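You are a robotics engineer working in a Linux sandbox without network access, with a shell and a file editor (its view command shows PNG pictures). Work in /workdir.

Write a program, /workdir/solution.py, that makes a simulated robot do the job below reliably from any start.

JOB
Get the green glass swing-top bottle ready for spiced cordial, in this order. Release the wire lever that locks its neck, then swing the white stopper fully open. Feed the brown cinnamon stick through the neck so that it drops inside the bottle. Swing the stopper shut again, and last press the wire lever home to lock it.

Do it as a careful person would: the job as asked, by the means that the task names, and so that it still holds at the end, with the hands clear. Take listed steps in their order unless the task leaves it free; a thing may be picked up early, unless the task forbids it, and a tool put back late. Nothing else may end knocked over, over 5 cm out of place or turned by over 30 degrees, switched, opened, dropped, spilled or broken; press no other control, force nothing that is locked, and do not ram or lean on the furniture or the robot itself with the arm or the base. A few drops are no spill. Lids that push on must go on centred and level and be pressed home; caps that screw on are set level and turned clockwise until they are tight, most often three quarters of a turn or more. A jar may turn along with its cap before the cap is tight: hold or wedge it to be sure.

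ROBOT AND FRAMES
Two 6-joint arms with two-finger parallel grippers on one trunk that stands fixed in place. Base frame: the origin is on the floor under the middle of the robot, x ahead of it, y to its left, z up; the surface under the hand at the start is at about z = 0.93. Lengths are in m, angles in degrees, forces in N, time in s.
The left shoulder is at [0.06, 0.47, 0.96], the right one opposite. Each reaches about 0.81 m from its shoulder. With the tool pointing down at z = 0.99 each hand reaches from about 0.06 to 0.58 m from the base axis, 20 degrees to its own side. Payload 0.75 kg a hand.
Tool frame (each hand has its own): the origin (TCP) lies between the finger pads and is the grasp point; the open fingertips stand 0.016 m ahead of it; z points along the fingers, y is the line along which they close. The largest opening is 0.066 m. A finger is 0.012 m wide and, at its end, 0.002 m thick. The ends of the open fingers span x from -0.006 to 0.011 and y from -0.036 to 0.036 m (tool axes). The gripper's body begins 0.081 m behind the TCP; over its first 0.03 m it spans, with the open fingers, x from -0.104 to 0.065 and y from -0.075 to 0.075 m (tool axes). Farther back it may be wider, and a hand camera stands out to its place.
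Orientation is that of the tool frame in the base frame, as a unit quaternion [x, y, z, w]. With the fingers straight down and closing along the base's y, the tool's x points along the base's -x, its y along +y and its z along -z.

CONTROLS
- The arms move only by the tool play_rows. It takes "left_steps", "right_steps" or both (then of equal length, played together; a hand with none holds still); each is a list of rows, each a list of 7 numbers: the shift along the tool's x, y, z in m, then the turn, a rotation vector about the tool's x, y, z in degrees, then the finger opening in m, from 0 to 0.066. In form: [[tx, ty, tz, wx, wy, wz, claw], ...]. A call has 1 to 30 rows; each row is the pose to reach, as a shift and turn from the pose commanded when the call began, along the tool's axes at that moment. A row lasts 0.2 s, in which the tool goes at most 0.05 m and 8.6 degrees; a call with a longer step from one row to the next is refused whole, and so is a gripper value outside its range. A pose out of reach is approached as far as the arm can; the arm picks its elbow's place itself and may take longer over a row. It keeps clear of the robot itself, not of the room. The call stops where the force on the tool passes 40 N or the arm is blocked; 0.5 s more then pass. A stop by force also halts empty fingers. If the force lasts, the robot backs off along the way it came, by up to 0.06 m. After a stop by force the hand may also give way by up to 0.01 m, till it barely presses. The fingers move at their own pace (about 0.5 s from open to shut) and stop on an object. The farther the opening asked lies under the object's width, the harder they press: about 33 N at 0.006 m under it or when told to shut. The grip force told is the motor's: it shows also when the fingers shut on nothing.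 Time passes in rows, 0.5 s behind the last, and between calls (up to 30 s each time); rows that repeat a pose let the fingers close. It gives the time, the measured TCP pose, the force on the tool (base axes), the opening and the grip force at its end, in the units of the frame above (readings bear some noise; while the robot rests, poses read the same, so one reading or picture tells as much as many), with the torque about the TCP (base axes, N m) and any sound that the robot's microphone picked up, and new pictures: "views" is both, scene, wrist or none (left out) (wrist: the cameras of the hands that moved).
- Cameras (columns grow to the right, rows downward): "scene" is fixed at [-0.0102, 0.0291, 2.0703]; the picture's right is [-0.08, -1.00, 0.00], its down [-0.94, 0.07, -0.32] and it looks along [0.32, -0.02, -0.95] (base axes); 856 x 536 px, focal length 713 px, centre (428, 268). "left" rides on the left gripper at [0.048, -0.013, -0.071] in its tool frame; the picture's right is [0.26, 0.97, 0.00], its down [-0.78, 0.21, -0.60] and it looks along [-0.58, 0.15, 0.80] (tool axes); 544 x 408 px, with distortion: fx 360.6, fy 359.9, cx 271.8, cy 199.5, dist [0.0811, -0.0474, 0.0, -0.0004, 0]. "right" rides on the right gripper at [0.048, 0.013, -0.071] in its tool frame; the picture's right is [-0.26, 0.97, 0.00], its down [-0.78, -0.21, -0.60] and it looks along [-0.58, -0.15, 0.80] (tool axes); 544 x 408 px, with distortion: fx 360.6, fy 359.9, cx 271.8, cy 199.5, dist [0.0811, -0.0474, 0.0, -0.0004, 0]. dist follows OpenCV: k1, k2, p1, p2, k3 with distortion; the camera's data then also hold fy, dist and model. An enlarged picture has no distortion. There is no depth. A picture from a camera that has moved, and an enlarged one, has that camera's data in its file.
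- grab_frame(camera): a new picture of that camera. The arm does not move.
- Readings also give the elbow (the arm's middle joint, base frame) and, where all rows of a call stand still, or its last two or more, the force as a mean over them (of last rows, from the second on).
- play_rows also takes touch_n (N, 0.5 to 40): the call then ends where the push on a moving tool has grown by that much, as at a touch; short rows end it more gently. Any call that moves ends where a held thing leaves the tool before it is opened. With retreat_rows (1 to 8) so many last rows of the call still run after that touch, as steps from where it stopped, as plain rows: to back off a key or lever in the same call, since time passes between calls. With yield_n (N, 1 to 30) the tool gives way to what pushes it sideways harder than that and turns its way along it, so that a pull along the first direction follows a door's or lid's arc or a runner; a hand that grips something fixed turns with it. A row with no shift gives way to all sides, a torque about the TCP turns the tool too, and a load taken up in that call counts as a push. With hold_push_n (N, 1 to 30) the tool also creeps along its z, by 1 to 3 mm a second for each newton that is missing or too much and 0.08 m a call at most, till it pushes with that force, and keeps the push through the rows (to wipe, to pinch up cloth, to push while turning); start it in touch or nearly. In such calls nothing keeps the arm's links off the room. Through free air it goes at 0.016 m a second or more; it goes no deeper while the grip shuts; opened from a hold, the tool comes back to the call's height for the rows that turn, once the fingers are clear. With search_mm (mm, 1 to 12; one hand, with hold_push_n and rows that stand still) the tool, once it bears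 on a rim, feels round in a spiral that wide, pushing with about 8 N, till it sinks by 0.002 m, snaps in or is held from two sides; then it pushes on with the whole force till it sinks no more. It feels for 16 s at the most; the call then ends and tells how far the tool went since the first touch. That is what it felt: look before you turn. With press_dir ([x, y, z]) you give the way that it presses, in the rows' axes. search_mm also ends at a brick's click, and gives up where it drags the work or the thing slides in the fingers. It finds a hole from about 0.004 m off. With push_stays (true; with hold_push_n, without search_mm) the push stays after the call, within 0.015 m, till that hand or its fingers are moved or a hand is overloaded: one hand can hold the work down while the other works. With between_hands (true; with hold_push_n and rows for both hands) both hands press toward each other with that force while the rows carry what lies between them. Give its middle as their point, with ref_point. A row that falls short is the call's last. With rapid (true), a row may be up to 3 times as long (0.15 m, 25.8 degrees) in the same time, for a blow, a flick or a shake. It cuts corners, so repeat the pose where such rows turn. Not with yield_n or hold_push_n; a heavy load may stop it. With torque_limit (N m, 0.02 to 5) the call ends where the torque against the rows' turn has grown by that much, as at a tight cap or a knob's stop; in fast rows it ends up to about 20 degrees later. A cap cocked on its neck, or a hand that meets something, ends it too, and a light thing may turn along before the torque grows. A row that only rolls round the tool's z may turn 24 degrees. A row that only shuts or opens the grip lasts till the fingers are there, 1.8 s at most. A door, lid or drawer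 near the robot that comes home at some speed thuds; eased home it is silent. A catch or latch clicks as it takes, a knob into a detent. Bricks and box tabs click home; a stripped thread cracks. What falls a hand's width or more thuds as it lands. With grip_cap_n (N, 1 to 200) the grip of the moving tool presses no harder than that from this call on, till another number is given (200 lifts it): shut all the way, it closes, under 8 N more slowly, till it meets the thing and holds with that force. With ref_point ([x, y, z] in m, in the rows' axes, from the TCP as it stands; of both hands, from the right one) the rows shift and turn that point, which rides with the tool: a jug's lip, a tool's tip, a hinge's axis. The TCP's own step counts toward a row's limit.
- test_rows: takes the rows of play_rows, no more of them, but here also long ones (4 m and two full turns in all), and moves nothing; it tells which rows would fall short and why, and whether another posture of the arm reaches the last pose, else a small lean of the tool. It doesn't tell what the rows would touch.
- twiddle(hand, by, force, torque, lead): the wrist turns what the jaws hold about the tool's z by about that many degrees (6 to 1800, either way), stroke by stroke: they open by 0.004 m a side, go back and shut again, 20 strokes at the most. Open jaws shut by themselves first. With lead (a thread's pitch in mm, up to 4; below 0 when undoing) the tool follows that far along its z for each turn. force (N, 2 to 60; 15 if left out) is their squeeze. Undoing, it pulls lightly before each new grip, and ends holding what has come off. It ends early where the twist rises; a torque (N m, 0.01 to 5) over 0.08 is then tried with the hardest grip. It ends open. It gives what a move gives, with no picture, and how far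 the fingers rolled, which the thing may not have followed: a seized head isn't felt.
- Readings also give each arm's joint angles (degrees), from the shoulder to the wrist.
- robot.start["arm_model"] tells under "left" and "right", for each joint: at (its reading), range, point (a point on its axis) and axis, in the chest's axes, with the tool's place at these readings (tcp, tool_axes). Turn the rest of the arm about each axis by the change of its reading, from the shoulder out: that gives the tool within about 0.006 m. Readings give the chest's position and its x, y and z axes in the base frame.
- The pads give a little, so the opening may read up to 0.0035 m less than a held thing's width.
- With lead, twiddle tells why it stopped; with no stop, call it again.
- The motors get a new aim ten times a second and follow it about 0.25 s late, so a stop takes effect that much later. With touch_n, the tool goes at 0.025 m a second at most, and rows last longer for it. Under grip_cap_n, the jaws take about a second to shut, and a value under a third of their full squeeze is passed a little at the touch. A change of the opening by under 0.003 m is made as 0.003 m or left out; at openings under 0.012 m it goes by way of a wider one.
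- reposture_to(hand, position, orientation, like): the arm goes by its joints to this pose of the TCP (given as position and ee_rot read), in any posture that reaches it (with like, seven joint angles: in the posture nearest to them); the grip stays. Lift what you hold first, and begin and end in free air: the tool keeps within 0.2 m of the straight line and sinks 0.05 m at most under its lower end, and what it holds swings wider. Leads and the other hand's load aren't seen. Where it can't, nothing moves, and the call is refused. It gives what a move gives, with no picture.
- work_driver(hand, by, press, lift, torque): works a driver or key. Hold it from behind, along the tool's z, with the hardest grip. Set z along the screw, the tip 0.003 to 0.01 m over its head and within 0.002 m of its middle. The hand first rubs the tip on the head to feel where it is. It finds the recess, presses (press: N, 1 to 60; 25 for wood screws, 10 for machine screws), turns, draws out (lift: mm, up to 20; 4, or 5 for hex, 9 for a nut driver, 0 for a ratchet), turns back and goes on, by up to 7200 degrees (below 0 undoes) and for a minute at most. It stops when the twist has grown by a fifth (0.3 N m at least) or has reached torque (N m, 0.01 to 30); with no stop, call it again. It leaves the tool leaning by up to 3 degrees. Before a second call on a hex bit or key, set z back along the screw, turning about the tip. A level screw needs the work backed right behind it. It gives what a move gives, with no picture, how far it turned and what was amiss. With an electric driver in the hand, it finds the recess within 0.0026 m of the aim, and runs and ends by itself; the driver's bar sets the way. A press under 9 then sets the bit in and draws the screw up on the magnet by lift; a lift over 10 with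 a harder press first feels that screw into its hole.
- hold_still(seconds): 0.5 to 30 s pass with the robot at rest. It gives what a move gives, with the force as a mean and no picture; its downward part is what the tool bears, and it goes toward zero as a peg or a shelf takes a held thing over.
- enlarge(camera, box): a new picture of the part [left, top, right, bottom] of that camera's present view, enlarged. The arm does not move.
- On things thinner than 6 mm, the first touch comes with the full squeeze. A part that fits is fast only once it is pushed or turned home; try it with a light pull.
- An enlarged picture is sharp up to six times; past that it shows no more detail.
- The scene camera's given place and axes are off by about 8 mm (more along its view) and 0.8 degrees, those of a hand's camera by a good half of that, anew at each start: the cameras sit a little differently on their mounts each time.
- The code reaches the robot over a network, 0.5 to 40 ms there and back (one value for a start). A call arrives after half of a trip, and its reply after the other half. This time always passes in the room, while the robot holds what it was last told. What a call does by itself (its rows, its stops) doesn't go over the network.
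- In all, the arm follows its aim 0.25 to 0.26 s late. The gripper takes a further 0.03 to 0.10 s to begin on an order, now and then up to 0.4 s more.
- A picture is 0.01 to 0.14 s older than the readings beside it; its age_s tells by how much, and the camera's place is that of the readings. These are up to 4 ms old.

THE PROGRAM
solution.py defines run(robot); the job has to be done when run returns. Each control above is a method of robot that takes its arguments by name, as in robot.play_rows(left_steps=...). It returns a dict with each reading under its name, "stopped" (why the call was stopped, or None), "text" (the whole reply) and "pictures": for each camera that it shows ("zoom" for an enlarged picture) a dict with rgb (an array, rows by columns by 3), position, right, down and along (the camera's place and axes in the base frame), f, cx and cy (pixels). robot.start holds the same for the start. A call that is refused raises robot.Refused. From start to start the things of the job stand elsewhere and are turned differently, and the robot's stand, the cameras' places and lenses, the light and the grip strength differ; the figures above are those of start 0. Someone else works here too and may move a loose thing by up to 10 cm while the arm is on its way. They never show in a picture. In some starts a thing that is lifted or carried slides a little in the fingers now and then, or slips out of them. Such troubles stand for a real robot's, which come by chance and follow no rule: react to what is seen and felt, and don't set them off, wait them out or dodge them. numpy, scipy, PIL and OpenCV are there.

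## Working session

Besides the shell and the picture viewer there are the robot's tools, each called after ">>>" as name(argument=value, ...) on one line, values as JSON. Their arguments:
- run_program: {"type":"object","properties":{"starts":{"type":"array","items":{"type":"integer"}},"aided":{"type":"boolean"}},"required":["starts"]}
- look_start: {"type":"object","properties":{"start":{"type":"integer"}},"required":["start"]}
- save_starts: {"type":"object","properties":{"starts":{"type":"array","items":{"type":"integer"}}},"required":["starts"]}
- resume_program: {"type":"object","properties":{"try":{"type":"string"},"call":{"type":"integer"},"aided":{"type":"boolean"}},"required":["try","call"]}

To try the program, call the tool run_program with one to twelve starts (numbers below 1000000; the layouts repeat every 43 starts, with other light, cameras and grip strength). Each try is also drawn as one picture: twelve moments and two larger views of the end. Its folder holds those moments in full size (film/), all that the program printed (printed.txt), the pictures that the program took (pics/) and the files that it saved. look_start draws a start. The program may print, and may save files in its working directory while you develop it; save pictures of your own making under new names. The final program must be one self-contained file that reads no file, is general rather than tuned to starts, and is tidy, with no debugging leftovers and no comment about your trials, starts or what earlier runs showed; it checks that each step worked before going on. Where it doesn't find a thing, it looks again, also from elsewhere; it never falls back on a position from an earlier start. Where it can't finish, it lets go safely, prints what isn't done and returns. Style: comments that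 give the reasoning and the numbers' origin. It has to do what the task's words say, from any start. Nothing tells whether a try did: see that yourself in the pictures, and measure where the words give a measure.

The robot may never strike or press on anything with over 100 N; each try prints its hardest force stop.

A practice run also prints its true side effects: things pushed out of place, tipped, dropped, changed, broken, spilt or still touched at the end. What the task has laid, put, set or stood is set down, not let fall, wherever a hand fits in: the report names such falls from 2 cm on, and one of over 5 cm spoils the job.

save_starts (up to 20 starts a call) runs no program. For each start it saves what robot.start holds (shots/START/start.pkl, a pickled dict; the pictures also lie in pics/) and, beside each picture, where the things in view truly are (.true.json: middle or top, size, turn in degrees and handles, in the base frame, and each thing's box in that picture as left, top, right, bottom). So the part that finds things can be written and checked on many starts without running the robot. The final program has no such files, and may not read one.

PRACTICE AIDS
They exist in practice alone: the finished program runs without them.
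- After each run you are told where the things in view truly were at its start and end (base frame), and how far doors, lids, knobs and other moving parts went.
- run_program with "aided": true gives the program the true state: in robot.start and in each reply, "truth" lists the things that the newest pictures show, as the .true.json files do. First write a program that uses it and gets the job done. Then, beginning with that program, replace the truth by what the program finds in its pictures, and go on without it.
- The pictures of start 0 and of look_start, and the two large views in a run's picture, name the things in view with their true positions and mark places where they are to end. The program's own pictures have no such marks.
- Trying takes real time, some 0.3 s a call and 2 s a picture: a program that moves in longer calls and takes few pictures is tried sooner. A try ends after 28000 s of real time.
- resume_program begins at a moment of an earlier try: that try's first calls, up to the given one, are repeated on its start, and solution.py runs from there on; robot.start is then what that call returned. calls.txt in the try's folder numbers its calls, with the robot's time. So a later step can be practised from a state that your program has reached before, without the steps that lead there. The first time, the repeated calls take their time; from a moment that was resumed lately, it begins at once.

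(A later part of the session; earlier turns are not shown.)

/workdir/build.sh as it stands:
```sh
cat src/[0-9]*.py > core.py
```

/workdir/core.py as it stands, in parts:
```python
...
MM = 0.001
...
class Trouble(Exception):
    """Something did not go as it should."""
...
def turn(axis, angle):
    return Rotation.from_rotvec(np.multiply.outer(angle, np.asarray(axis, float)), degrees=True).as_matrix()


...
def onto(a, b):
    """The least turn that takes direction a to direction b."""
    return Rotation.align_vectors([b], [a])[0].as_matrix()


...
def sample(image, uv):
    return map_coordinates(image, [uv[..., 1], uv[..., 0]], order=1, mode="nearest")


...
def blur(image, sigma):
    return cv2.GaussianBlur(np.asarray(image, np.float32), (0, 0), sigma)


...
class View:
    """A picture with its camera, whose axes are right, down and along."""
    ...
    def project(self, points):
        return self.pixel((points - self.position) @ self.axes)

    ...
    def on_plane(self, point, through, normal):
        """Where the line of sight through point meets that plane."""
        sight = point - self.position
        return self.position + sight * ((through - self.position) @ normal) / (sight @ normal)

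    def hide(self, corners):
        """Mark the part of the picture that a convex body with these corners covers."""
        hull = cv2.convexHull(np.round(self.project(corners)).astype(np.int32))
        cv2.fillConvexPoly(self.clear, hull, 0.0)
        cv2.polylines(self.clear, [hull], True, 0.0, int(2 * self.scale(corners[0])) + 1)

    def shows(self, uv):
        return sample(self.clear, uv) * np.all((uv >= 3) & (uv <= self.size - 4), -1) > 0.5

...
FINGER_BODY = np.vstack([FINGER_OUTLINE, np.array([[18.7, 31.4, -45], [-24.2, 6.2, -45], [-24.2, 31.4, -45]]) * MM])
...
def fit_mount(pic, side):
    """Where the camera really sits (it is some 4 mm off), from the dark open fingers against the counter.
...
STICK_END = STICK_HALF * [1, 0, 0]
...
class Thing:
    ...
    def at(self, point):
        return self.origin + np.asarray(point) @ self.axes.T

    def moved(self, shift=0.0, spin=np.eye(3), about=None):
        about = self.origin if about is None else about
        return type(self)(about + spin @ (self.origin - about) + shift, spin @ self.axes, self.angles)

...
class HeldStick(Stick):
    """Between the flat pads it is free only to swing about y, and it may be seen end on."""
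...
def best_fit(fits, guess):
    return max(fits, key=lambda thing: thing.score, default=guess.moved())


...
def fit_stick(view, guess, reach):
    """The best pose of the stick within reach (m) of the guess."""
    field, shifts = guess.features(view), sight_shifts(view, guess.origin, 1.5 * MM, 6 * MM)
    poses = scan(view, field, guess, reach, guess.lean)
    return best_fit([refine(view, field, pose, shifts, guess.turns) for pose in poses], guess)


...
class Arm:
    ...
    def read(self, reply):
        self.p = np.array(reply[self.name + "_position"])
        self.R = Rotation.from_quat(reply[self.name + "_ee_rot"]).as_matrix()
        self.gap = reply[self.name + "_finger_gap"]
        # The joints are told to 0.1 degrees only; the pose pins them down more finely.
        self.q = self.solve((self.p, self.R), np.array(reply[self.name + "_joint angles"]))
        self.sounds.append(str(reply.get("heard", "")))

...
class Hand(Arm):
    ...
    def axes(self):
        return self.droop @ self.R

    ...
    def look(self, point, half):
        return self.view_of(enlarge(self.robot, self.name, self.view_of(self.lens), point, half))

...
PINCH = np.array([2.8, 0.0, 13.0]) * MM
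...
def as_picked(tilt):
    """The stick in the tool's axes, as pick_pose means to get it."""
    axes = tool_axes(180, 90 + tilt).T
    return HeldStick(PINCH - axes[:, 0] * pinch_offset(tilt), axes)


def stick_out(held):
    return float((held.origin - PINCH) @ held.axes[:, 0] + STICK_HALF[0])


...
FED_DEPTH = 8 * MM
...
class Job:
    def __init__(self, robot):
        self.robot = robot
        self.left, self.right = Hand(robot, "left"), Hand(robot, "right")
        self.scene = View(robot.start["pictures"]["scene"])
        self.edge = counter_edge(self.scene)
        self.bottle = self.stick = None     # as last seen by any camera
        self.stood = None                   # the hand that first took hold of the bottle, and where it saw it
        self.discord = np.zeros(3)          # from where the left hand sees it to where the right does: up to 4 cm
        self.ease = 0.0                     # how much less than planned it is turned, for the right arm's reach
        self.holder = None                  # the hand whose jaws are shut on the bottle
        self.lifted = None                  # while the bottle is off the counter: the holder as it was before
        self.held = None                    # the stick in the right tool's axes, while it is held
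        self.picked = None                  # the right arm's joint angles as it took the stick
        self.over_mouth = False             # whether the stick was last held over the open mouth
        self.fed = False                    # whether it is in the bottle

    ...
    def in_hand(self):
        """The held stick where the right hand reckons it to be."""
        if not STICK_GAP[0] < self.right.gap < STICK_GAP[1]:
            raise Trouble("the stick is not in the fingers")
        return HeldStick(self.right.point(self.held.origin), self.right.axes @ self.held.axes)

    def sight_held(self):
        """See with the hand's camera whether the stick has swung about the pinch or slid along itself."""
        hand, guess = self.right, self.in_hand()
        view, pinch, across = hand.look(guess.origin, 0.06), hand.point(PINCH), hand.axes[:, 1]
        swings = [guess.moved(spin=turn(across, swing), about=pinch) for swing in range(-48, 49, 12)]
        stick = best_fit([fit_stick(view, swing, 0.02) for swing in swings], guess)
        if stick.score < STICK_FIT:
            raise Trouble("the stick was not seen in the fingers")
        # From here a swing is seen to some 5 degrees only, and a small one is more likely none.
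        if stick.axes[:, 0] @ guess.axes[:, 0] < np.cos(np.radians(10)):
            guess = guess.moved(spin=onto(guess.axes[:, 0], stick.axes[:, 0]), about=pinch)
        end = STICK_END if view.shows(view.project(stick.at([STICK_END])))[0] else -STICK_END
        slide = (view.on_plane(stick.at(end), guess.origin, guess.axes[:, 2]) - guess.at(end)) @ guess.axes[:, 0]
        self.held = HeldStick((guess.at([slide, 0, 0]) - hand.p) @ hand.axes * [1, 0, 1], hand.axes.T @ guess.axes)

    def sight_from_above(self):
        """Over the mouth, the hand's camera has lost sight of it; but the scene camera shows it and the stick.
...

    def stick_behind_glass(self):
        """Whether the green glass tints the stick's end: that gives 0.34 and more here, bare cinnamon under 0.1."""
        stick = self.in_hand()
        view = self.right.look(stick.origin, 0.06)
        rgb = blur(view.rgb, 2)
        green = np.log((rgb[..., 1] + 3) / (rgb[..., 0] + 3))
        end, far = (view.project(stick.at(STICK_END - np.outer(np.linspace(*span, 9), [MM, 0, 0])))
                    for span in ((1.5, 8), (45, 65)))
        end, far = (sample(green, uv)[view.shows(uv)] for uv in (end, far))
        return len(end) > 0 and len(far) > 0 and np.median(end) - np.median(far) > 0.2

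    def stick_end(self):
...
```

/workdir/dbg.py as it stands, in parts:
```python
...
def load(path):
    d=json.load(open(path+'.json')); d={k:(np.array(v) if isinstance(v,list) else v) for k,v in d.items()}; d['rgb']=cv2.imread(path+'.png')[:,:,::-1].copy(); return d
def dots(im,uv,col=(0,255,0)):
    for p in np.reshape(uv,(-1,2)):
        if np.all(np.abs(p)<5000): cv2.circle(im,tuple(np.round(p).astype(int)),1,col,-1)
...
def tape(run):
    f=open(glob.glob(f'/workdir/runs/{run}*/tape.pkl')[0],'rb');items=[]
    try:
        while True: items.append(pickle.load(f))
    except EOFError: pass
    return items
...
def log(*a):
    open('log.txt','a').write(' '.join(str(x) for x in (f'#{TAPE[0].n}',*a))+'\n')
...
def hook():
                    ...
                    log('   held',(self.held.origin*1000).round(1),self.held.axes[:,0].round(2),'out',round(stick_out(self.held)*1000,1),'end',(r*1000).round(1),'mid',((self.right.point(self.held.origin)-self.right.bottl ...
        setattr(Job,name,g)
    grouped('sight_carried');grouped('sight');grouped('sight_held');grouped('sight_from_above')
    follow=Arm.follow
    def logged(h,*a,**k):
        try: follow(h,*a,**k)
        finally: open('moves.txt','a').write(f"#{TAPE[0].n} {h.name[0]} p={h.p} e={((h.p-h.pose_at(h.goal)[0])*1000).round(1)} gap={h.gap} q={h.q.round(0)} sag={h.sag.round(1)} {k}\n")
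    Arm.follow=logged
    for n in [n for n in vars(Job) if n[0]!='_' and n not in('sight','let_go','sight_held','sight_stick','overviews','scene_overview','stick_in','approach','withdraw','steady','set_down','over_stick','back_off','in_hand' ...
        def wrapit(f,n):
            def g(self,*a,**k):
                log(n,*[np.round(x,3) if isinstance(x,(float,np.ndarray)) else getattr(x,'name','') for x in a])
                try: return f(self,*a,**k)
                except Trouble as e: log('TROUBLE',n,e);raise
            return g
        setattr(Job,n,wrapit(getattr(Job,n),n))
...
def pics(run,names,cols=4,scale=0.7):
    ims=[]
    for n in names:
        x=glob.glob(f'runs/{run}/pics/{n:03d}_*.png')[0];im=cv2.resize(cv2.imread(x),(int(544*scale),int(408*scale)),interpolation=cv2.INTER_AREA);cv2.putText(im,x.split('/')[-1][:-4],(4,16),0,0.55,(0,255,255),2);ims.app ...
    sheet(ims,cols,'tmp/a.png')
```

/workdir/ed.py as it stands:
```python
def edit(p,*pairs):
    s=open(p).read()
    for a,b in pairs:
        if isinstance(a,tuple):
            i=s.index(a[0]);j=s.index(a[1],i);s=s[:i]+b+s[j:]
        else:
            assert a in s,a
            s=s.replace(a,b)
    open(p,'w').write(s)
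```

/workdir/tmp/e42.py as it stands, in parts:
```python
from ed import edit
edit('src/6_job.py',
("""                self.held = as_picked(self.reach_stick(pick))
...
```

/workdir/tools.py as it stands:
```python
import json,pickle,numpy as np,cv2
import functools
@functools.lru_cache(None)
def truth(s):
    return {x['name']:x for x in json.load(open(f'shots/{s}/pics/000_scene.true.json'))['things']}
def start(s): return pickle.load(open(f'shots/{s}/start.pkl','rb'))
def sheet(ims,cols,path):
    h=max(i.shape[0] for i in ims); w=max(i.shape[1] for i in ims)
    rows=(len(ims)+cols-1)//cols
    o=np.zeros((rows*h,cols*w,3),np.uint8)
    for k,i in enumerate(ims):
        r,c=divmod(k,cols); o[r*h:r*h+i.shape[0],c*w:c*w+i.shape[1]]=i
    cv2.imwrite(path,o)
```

```bash
cd /workdir && PYTHONPATH=.:$PYTHONPATH python -c "
from dbg import *
pics('038_start2002',[178,180,182,183,187,188,190,191,195,196,202,203,206,207,212,213,216,217,220,221],cols=4,scale=0.7)"
```

```text
(no output)
```

View /workdir/tmp/a.png

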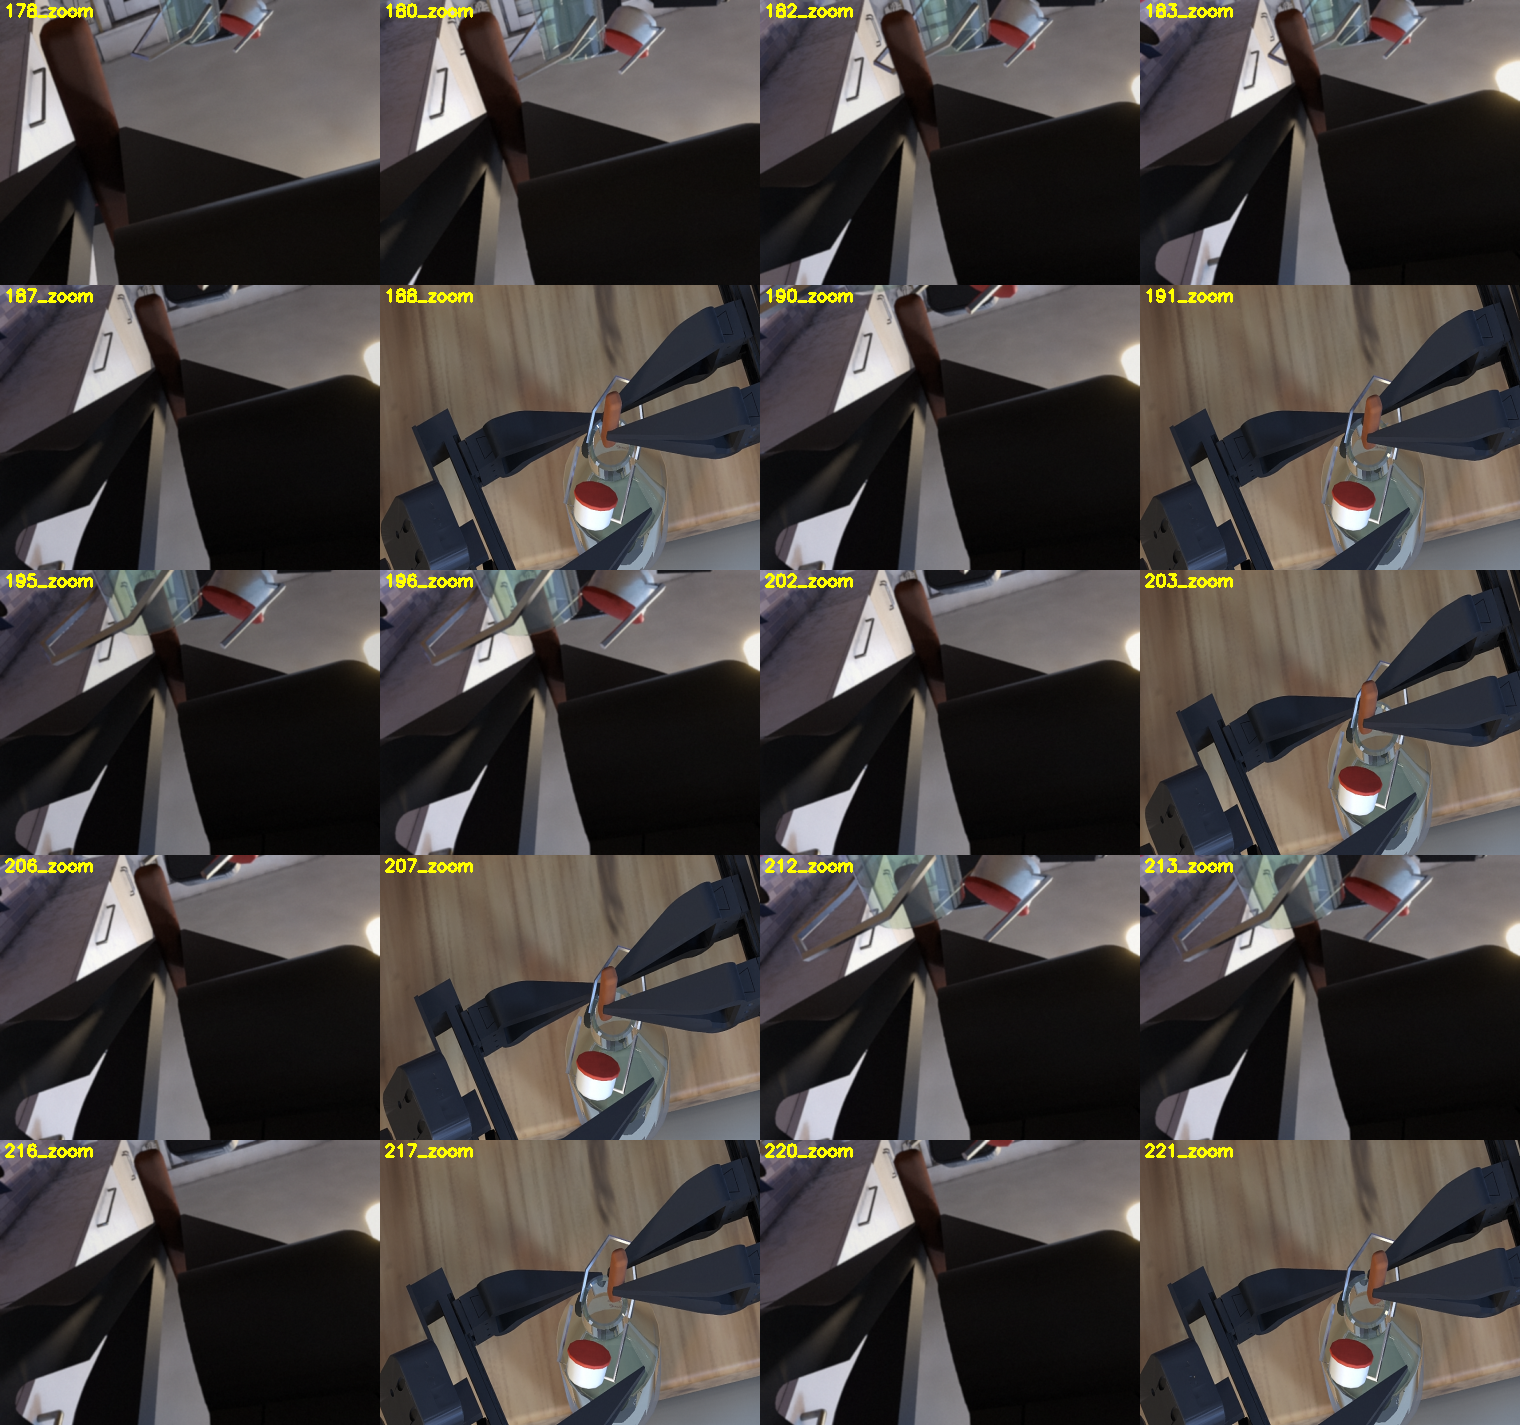

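```bash
cd /workdir && PYTHONPATH=.:$PYTHONPATH python - <<'EOF'
from dbg import *
ims=[]
for n in (190,196,213,227,245,544,549):
    f=f'runs/038_start2002/pics/{n:03d}_zoom.png'
    im=cv2.imread(f);rgb=blur(im[:,:,::-1],2)
    g=np.log((rgb[...,1]+3)/(rgb[...,0]+3))
    print(n,im.shape)
    if n in(190,196,213):
        for (u,v) in [(210,20),(214,35),(218,50),(223,65),(228,80),(236,100),(242,120),(250,145),(255,165),(260,180)]:
            print('  ',u,v,rgb[v,u].round(),g[v,u].round(2))
    ims.append(np.clip(im.astype(float)*1.5,0,255).astype(np.uint8))
    cv2.putText(ims[-1],str(n),(4,16),0,0.55,(0,255,255),2)
sheet(ims[:6],3,'tmp/a.png')
EOF
```

```text
190 (410, 544, 3)
   210 20 [34. 16.  9.] -0.68
   214 35 [55. 38. 34.] -0.36
   218 50 [57. 39. 34.] -0.37
   223 65 [46. 29. 25.] -0.41
   228 80 [32. 17. 13.] -0.55
   236 100 [24. 12.  8.] -0.61
   242 120 [19.  9.  6.] -0.62
   250 145 [12.  6.  5.] -0.53
   255 165 [42. 30. 29.] -0.32
   260 180 [56. 38. 34.] -0.38
196 (410, 544, 3)
   210 20 [67. 68. 74.] 0.02
   214 35 [101.  96.  92.] -0.04
   218 50 [67. 69. 73.] 0.03
   223 65 [63. 65. 70.] 0.04
   228 80 [56. 59. 64.] 0.04
   236 100 [24. 12.  9.] -0.6
   242 120 [19.  9.  6.] -0.61
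   250 145 [13.  7.  5.] -0.51
   255 165 [46. 32. 32.] -0.32
   260 180 [59. 39. 35.] -0.38
213 (410, 544, 3)
   210 20 [62. 64. 71.] 0.03
   214 35 [91. 88. 86.] -0.04
   218 50 [95. 92. 89.] -0.03
   223 65 [64. 67. 72.] 0.04
   228 80 [57. 61. 68.] 0.06
   236 100 [50. 34. 30.] -0.35
   242 120 [19.  9.  6.] -0.63
   250 145 [13.  6.  5.] -0.53
   255 165 [45. 32. 32.] -0.31
   260 180 [59. 40. 36.] -0.37
227 (410, 544, 3)
245 (410, 544, 3)
544 (536, 856, 3)
549 (410, 544, 3)
```

View /workdir/tmp/a.png

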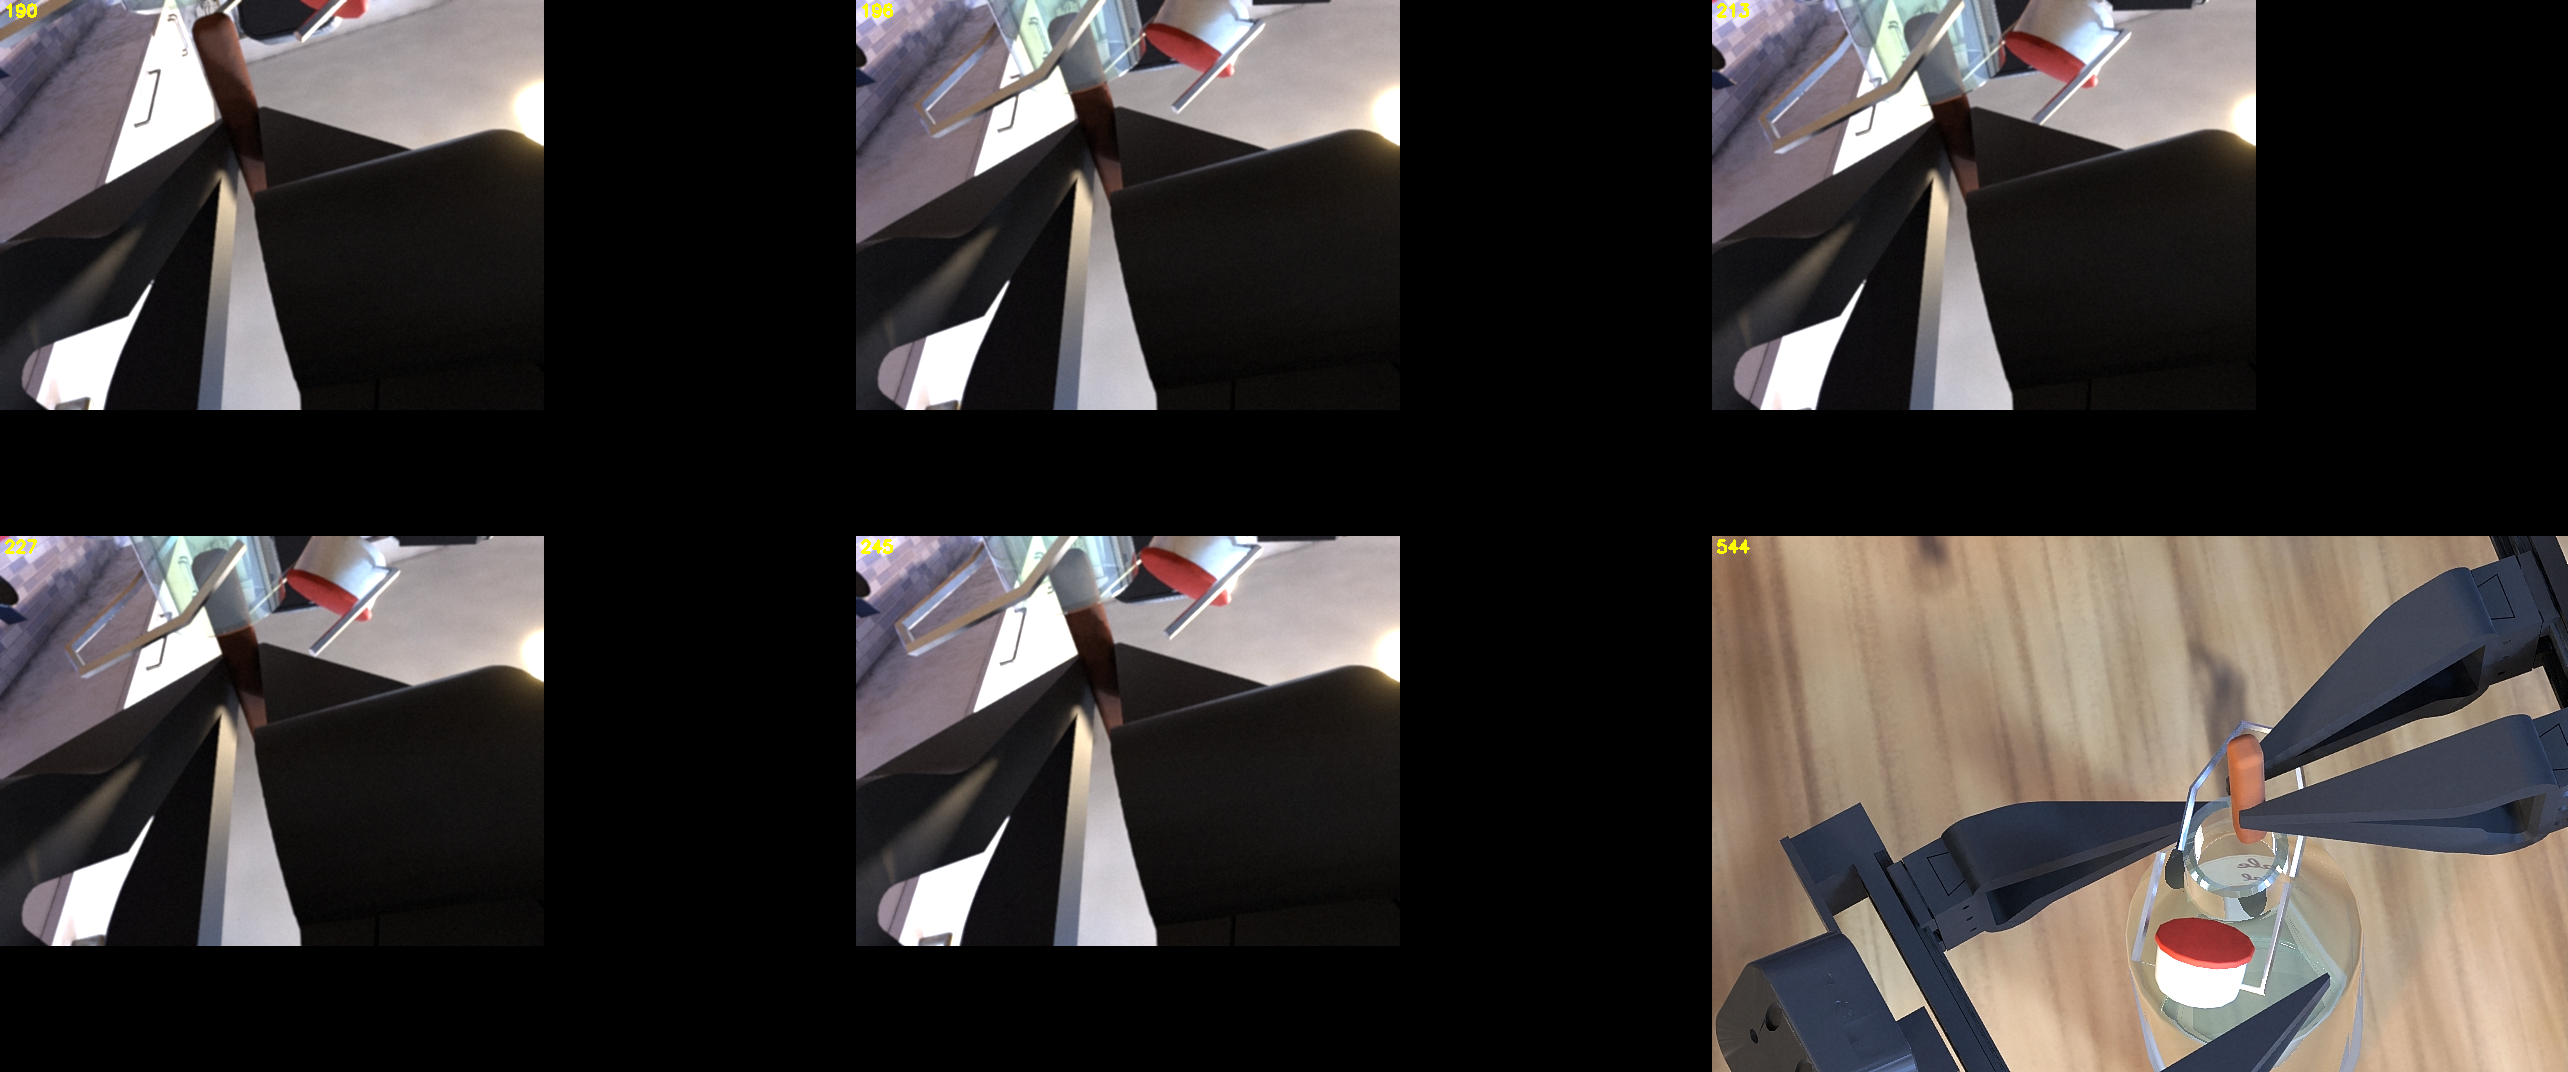

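```bash
cd /workdir && cat > tmp/tint.py <<'EOF'
from dbg import *
d='runs/038_start2002/pics/'
mount,share=fit_mount(load(d+'000_right'),1);print(mount[0],share)
def vw(n,gap=0.0075):
    v=View(load(d+f'{n:03d}_zoom'),mount[0],mount[1])
    for s in(-1,1): v.hide((FINGER_BODY+[0,gap/2,0])*[1,s,1])
    return v
ims=[]
for a,b in((190,196),(206,213),(543,549)):
    v=vw(a);g=as_picked(0)
    sw=[g.moved(spin=turn([0,1,0],s),about=PINCH) for s in range(-48,49,12)]
    st=best_fit([fit_stick(v,s,0.02) for s in sw],g);print(st.score,st.origin,st.axes[:,0])
    st=HeldStick(st.origin*[1,0,1],st.axes)
    for stick in (st,):
      for n in (a,b):
        v=vw(n);rgb=blur(v.rgb,2);green=np.log((rgb[...,1]+3)/(rgb[...,0]+3))
        end,far=(v.project(stick.at(STICK_END-np.outer(np.linspace(*span,9),[MM,0,0]))) for span in((1.5,8),(45,65)))
        print(n,sample(green,end).round(2),sample(green,far).round(2),v.shows(far).astype(int))
        im=np.clip(v.rgb[:,:,::-1]*1.5,0,255).astype(np.uint8).copy();im[v.clear<.5]//=2;dots(im,end);dots(im,far,(0,255,255));ims.append(im)
sheet(ims,3,'tmp/a.png')
EOF
PYTHONPATH=.:$PYTHONPATH python tmp/tint.py
```

```text
[ 0.0415  0.0165 -0.0717] 0.9696969696969697
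0.6891636094678238 [-0.0055 -0.0031  0.0267] [ 0.9927  0.0222 -0.1182]
190 [-0.52 -0.43 -0.38 -0.34 -0.33 -0.33 -0.32 -0.33 -0.33] [-0.21 -0.23 -0.18 -0.16 -0.14 -0.12 -0.14 -0.13 -0.15] [0 0 0 0 0 0 0 0 0]
196 [-0.03 -0.03 -0.04 -0.03 -0.01  0.01  0.02  0.01  0.  ] [-0.2  -0.2  -0.16 -0.19 -0.11 -0.12 -0.13 -0.15 -0.18] [0 0 0 0 0 0 0 0 0]
0.7138536165075838 [-0.0056 -0.0031  0.0269] [ 0.9935  0.0217 -0.1114]
206 [-0.48 -0.39 -0.36 -0.33 -0.32 -0.32 -0.32 -0.32 -0.34] [-0.21 -0.23 -0.2  -0.18 -0.14 -0.14 -0.15 -0.15 -0.17] [0 0 0 0 0 0 0 0 0]
213 [-0.   -0.03 -0.03 -0.04 -0.04 -0.04 -0.01  0.01  0.  ] [-0.2  -0.19 -0.17 -0.17 -0.1  -0.14 -0.14 -0.13 -0.17] [0 0 0 0 0 0 0 0 0]
0.6974213832786397 [-0.0048 -0.0021  0.022 ] [ 0.9962  0.0135 -0.0861]
543 [-0.56 -0.43 -0.35 -0.32 -0.34 -0.34 -0.34 -0.34 -0.33] [-0.24 -0.21 -0.22 -0.16 -0.16 -0.19 -0.17 -0.19 -0.18] [1 1 0 0 0 0 0 0 0]
549 [-0.01  0.01  0.02  0.03  0.03  0.03  0.02  0.01  0.01] [-0.26 -0.25 -0.22 -0.15 -0.17 -0.17 -0.18 -0.19 -0.21] [1 1 0 0 0 0 0 0 0]
```

View /workdir/tmp/a.png

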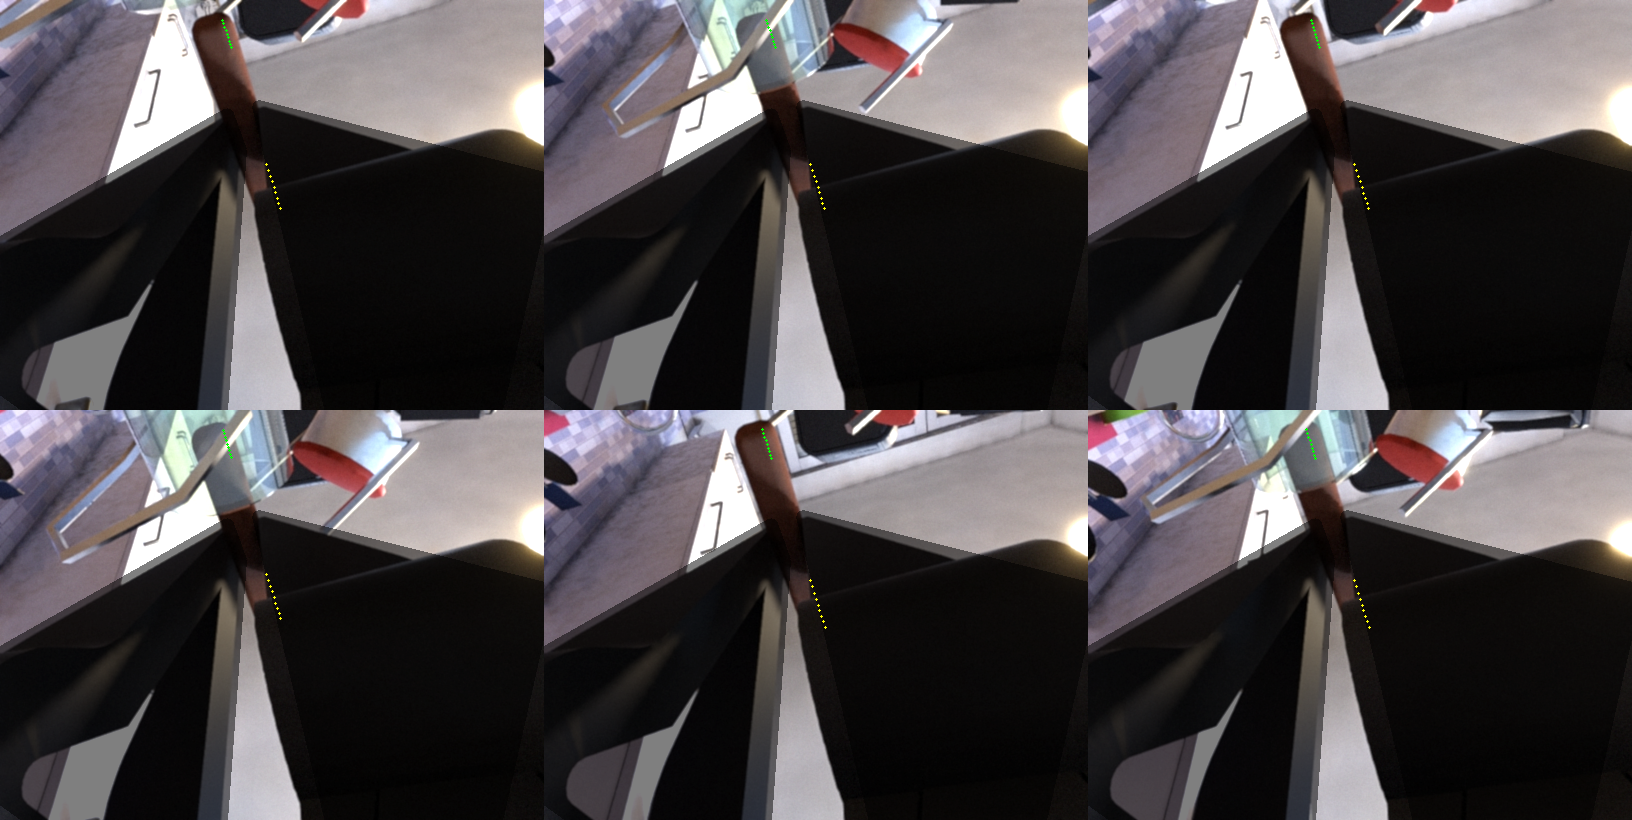

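```bash
cd /workdir && cat > tmp/tint2.py <<'EOF'
from dbg import *
import re,sys
def tint(view,stick,span=(1.5,8)):
    rgb=blur(view.rgb,2);green=np.log((rgb[...,1]+3)/(rgb[...,0]+3))
    uv=view.project(stick.at(STICK_END-np.outer(np.linspace(*span,9),[MM,0,0])));k=view.shows(uv)
    return (np.median(sample(green,uv)[k]) if k.any() else np.nan),k.sum()
for d in sorted(glob.glob('runs/03[3-7]_*')+glob.glob('runs/03[01]_*')):
    if not os.path.exists(d+'/log.txt'): continue
    L=open(d+'/log.txt').read().split('\n')
    k=[i for i,l in enumerate(L) if re.match(r'#\d+ drop_stick',l)]
    if not k: continue
    k=k[-1];n=int(L[k].split()[0][1:])
    j=max(i for i in range(k) if 'reach_stick' in L[i] or 'pick_stick' in L[i] or 'take_stick' in L[i])
    looks=[]
    for i in range(j,k):
        m=re.match(r'#\d+ v(\d+) ',L[i])
        if m and 'held' in L[i+1]:
            try: v,g,e,t,f=pickle.load(open(d+f'/look{int(m[1]):02d}.pkl','rb'))
            except Exception as ex: continue
            if v.size[0]==544 and isinstance(f,Stick): looks.append((v,f,float(re.search(r'out ([\d.]+)',L[i+1])[1])))
    if not looks: continue
    T=tape(d.split('/')[1]+'/../'+d.split('/')[1]);pic=T[n][1]['pictures']['zoom']
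    v,f,out=looks[-1]
    w=View(pic,v.position,v.axes)
    if w.rgb.shape==v.rgb.shape: w.clear=v.clear
    a=tint(w,f)
    print(d[5:],'out',out,'before',np.round([tint(x,y)[0] for x,y,_ in looks],2),'after %.2f n%d'%a,'diff %.2f'%(a[0]-tint(v,f)[0]),'far %.2f n%d'%tint(w,f,(45,65)),flush=True)
EOF
PYTHONPATH=.:$PYTHONPATH python tmp/tint2.py
```

```text
030_start101 out 28.5 before [-0.44 -0.44 -0.44] after -0.07 n9 diff 0.37 far -0.52 n9
030_start102 out 24.8 before [-0.48 -0.52 -0.49] after -0.01 n9 diff 0.48 far -0.33 n9
030_start104 out 28.4 before [-0.57 -0.58 -0.6 ] after 0.04 n9 diff 0.64 far -0.47 n9
030_start105 out 30.8 before [-0.41 -0.39 -0.4 ] after 0.00 n9 diff 0.40 far -0.43 n9
030_start14 out 29.4 before [-0.44 -0.41 -0.41] after 0.01 n9 diff 0.43 far -0.41 n9
030_start36 out 28.7 before [-0.38 -0.38 -0.38] after -0.01 n9 diff 0.37 far -0.39 n9
030_start57 out 27.0 before [-0.45 -0.44 -0.43] after -0.04 n9 diff 0.40 far -0.42 n9
030_start60 out 28.7 before [-0.48 -0.43 -0.44] after 0.01 n9 diff 0.45 far -0.47 n9
030_start79 out 28.8 before [-0.41 -0.38 -0.39] after -0.00 n9 diff 0.38 far -0.43 n9
030_start80 out 31.1 before [-0.42 -0.4  -0.4 ] after -0.03 n9 diff 0.37 far -0.44 n9
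030_start91 out 27.6 before [-0.47 -0.4  -0.4 ] after 0.03 n9 diff 0.42 far -0.42 n9
030_start98 out 29.7 before [-0.43 -0.41 -0.4  -0.39 -0.39 -0.4  -0.41 -0.4  -0.4 ] after -0.06 n9 diff 0.34 far -0.44 n9
031_start105 out 27.9 before [-0.43 -0.41 -0.41] after 0.00 n9 diff 0.42 far -0.47 n9
031_start110 out 26.6 before [-0.45 -0.46 -0.43] after -0.04 n9 diff 0.38 far -0.46 n9
031_start111 out 25.9 before [-0.41 -0.4  -0.39] after -0.02 n9 diff 0.37 far -0.46 n9
031_start112 out 27.4 before [-0.41 -0.4  -0.4 ] after 0.00 n9 diff 0.41 far -0.45 n9
031_start113 out 29.1 before [-0.36 -0.34 -0.33] after -0.02 n9 diff 0.31 far -0.24 n9
031_start115 out 27.9 before [-0.43 -0.42 -0.41] after -0.03 n9 diff 0.38 far -0.47 n9
031_start117 out 28.5 before [-0.39 -0.38 -0.37] after -0.01 n9 diff 0.36 far -0.42 n9
031_start118 out 27.4 before [-0.51 -0.49 -0.49] after 0.06 n9 diff 0.55 far -0.37 n9
031_start124 out 28.8 before [-0.42 -0.4  -0.41] after -0.02 n9 diff 0.39 far -0.45 n9
031_start14 out 29.9 before [-0.42 -0.43 -0.43] after 0.01 n9 diff 0.44 far -0.41 n9
031_start80 out 29.7 before [-0.43 -0.42 -0.41] after -0.07 n9 diff 0.34 far -0.46 n9
031_start91 out 25.9 before [-0.42 -0.41 -0.4 ] after 0.06 n9 diff 0.47 far -0.43 n9
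033_start1005 out 25.9 before [-0.38 -0.36 -0.36] after 0.04 n9 diff 0.39 far -0.37 n9
033_start1006 out 29.3 before [-0.38 -0.38 -0.37] after -0.02 n9 diff 0.35 far -0.45 n9
033_start1008 out 27.6 before [-0.55 -0.51 -0.6  -0.47 -0.58 -0.47 -0.46] after -0.12 n9 diff 0.34 far -0.50 n9
034_start1005 out 23.8 before [-0.37 -0.4  -0.4 ] after 0.01 n9 diff 0.41 far -0.29 n9
034_start1006 out 29.9 before [-0.39 -0.37 -0.36] after 0.03 n9 diff 0.39 far -0.46 n9
034_start112 out 28.4 before [-0.43 -0.43 -0.41] after -0.02 n9 diff 0.40 far -0.45 n9
034_start143 out 27.6 before [-0.45 -0.42 -0.43] after -0.01 n9 diff 0.42 far -0.50 n9
034_start146 out 28.4 before [-0.35 -0.33 -0.32] after 0.05 n9 diff 0.37 far -0.36 n9
034_start155 out 27.2 before [-0.41 -0.44 -0.43] after 0.02 n9 diff 0.45 far -0.42 n9
034_start166 out 29.5 before [-0.4  -0.37 -0.36] after -0.02 n9 diff 0.34 far -0.41 n9
035_start145 out 30.2 before [-0.35 -0.35 -0.35] after 0.02 n9 diff 0.37 far -0.35 n9
035_start147 out 30.0 before [-0.55 -0.65 -0.62] after 0.04 n9 diff 0.65 far -0.45 n9
035_start151 out 24.6 before [-0.42 -0.34 -0.35] after 0.02 n9 diff 0.37 far -0.36 n9
035_start152 out 29.6 before [-0.36 -0.33 -0.34] after -0.02 n9 diff 0.32 far -0.40 n9
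035_start153 out 28.3 before [-0.47 -0.45 -0.48] after 0.03 n9 diff 0.51 far -0.40 n9
035_start156 out 25.6 before [-0.46 -0.43 -0.43] after 0.01 n9 diff 0.44 far -0.46 n9
035_start167 out 28.1 before [-0.46 -0.46 -0.45] after -0.04 n9 diff 0.40 far -0.49 n9
035_start169 out 27.2 before [-0.51 -0.51 -0.53] after 0.08 n9 diff 0.61 far -0.39 n9
035_start188 out 29.3 before [-0.43 -0.42 -0.42] after -0.04 n9 diff 0.38 far -0.40 n9
035_start198 out 28.6 before [-0.41 -0.41 -0.39] after -0.02 n9 diff 0.37 far -0.46 n9
035_start231 out 31.0 before [-0.6  -0.59 -0.59] after -0.02 n9 diff 0.56 far -0.47 n9
036_start147 out 29.6 before [-0.43 -0.43 -0.44] after 0.00 n9 diff 0.44 far -0.47 n9
036_start156 out 28.2 before [-0.45 -0.43 -0.44] after 0.01 n9 diff 0.45 far -0.45 n9
036_start195 out 26.1 before [-0.43 -0.41 -0.41] after -0.02 n9 diff 0.39 far -0.43 n9
037_start0 out 25.8 before [-0.33 -0.31 -0.32] after 0.08 n9 diff 0.40 far -0.39 n9
037_start145 out 29.7 before [-0.34 -0.33 -0.33] after 0.04 n9 diff 0.38 far -0.35 n9
037_start195 out 27.5 before [-0.4  -0.38 -0.39] after -0.03 n9 diff 0.36 far -0.48 n9
037_start20 out 29.2 before [-0.41 -0.39 -0.4 ] after 0.05 n9 diff 0.45 far -0.42 n9
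```

```bash
cd /workdir && cat > tmp/tint.py <<'EOF'
from dbg import *
d='runs/038_start2002/pics/'
mount,share=fit_mount(load(d+'000_right'),1);print(mount[0],share)
def vw(n,gap=0.0075):
    v=View(load(d+f'{n:03d}_zoom'),mount[0],mount[1])
    for s in(-1,1): v.hide((FINGER_BODY+[0,gap/2,0])*[1,s,1])
    return v
ims=[]
for a,b in((190,196),(206,213),(543,549)):
  for tilt in (0,-8):
    view=vw(a);guess=as_picked(tilt)
    sw=[guess.moved(spin=turn([0,1,0],s),about=PINCH) for s in range(-48,49,12)]
    stick=best_fit([fit_stick(view,s,0.02) for s in sw],guess)
    if stick.axes[:, 0] @ guess.axes[:, 0] < np.cos(np.radians(10)):
        guess = guess.moved(spin=onto(guess.axes[:, 0], stick.axes[:, 0]), about=PINCH)
    end=STICK_END
    slide = (view.on_plane(stick.at(end), guess.origin, guess.axes[:, 2]) - guess.at(end)) @ guess.axes[:, 0]
    stick=HeldStick(guess.at([slide,0,0])*[1,0,1],guess.axes);print(stick.origin,stick_out(stick))
    for n in (a,b):
        v=vw(n);rgb=blur(v.rgb,2);green=np.log((rgb[...,1]+3)/(rgb[...,0]+3))
        end,far=(v.project(stick.at(STICK_END-np.outer(np.linspace(*span,9),[MM,0,0]))) for span in((1.5,8),(45,65)))
        print(n,'end %.2f'%np.median(sample(green,end)[v.shows(end)]),sample(green,far).round(2),v.shows(far).astype(int))
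EOF
PYTHONPATH=.:$PYTHONPATH python tmp/tint.py
```

```text
[ 0.0415  0.0165 -0.0717] 0.9696969696969697
[-0.0045  0.      0.013 ] 0.02765707259069731
190 end -0.37 [-0.3  -0.14 -0.14 -0.16 -0.15 -0.14 -0.13 -0.14 -0.13] [1 1 1 1 1 1 1 1 1]
196 end -0.01 [-0.29 -0.11 -0.14 -0.18 -0.16 -0.18 -0.17 -0.16 -0.13] [1 1 1 1 1 1 1 1 1]
[-0.0037  0.      0.0139] 0.028456048527257593
190 end -0.37 [-0.35 -0.29 -0.13 -0.13 -0.15 -0.17 -0.15 -0.13 -0.13] [1 1 1 1 1 1 1 0 0]
196 end -0.02 [-0.35 -0.28 -0.11 -0.14 -0.15 -0.19 -0.14 -0.16 -0.15] [1 1 1 1 1 1 1 0 0]
[-0.0045  0.      0.013 ] 0.02766721316709215
206 end -0.36 [-0.29 -0.14 -0.13 -0.15 -0.15 -0.14 -0.12 -0.13 -0.1 ] [1 1 1 1 1 1 1 1 1]
213 end -0.02 [-0.29 -0.14 -0.16 -0.16 -0.18 -0.17 -0.16 -0.12 -0.13] [1 1 1 1 1 1 1 1 1]
[-0.0036  0.      0.0139] 0.028531708703587233
206 end -0.37 [-0.35 -0.29 -0.14 -0.14 -0.16 -0.17 -0.15 -0.15 -0.14] [1 1 1 1 1 1 1 0 0]
213 end -0.02 [-0.34 -0.28 -0.14 -0.15 -0.15 -0.18 -0.16 -0.17 -0.17] [1 1 1 1 1 1 1 0 0]
[-0.0042  0.      0.013 ] 0.028044601094630604
543 end -0.36 [-0.28 -0.18 -0.18 -0.18 -0.18 -0.18 -0.16 -0.16 -0.16] [1 1 1 1 1 1 1 1 1]
549 end 0.03 [-0.29 -0.16 -0.16 -0.18 -0.2  -0.17 -0.16 -0.17 -0.17] [1 1 1 1 1 1 1 1 1]
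[-0.0032  0.      0.0138] 0.02895804868997642
543 end -0.36 [-0.31 -0.26 -0.16 -0.17 -0.19 -0.19 -0.19 -0.18 -0.18] [1 1 1 1 1 1 1 0 0]
549 end 0.03 [-0.31 -0.28 -0.16 -0.17 -0.19 -0.19 -0.21 -0.19 -0.16] [1 1 1 1 1 1 1 0 0]
```

```bash
cd /workdir && cat > tmp/e43.py <<'EOF'
from ed import edit
edit('src/6_job.py',
('''        self.picked = None                  # the right arm's joint angles as it took the stick
''','''        self.picked = None                  # the right arm's joint angles as it took the stick
        self.bare_tint = None               # how green the held stick's end looks with no glass before it
'''),
('''        self.held = HeldStick((guess.at([slide, 0, 0]) - hand.p) @ hand.axes * [1, 0, 1], hand.axes.T @ guess.axes)
''','''        self.held = HeldStick((guess.at([slide, 0, 0]) - hand.p) @ hand.axes * [1, 0, 1], hand.axes.T @ guess.axes)
        self.bare_tint = self.end_tint(view)
'''),
('''    def stick_behind_glass(self):
        """Whether the green glass tints the stick's end: that gives 0.34 and more here, bare cinnamon under 0.1."""
        stick = self.in_hand()
        view = self.right.look(stick.origin, 0.06)
        rgb = blur(view.rgb, 2)
        green = np.log((rgb[..., 1] + 3) / (rgb[..., 0] + 3))
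        end, far = (view.project(stick.at(STICK_END - np.outer(np.linspace(*span, 9), [MM, 0, 0])))
                    for span in ((1.5, 8), (45, 65)))
        end, far = (sample(green, uv)[view.shows(uv)] for uv in (end, far))
        return len(end) > 0 and len(far) > 0 and np.median(end) - np.median(far) > 0.2
''','''    def end_tint(self, view):
        """Green over red, as a logarithm, on the part of the held stick that goes into the mouth."""
        uv = view.project(self.in_hand().at(STICK_END - np.outer(np.linspace(1.5 * MM, FED_DEPTH, 9), [1, 0, 0])))
        if not view.shows(uv).any():
            raise Trouble("the stick stands too far out of the fingers")
        rgb = blur(view.rgb, 2) + 3
        return np.median(sample(np.log(rgb[..., 1] / rgb[..., 0]), uv[view.shows(uv)]))

    def stick_behind_glass(self):
        """Whether the green glass tints the stick's end: that adds 0.3 and more, a change of light up to 0.13."""
        return self.end_tint(self.right.look(self.in_hand().origin, 0.06)) - self.bare_tint > 0.2
'''))
EOF
PYTHONPATH=.:$PYTHONPATH python tmp/e43.py && sh build.sh && sed -i "s/'stick_behind_glass',/'stick_behind_glass','end_tint',/" dbg.py && awk 'length>120{print FILENAME": "FNR}' core.py; cp core.py solution.py; python -c "import solution"; diff old/core_038.py core.py
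```

```text
1210a1211
>         self.bare_tint = None               # how green the held stick's end looks with no glass before it
1351a1353
>         self.bare_tint = self.end_tint(view)
1367a1370,1377
>     def end_tint(self, view):
>         """Green over red, as a logarithm, on the part of the held stick that goes into the mouth."""
>         uv = view.project(self.in_hand().at(STICK_END - np.outer(np.linspace(1.5 * MM, FED_DEPTH, 9), [1, 0, 0])))
>         if not view.shows(uv).any():
>             raise Trouble("the stick stands too far out of the fingers")
>         rgb = blur(view.rgb, 2) + 3
>         return np.median(sample(np.log(rgb[..., 1] / rgb[..., 0]), uv[view.shows(uv)]))
> 
1369,1377c1379,1380
<         """Whether the green glass tints the stick's end: that gives 0.34 and more here, bare cinnamon under 0.1."""
<         stick = self.in_hand()
<         view = self.right.look(stick.origin, 0.06)
<         rgb = blur(view.rgb, 2)
<         green = np.log((rgb[..., 1] + 3) / (rgb[..., 0] + 3))
<         end, far = (view.project(stick.at(STICK_END - np.outer(np.linspace(*span, 9), [MM, 0, 0])))
<                     for span in ((1.5, 8), (45, 65)))
<         end, far = (sample(green, uv)[view.shows(uv)] for uv in (end, far))
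<         return len(end) > 0 and len(far) > 0 and np.median(end) - np.median(far) > 0.2
---
>         """Whether the green glass tints the stick's end: that adds 0.3 and more, a change of light up to 0.13."""
>         return self.end_tint(self.right.look(self.in_hand().origin, 0.06)) - self.bare_tint > 0.2
```

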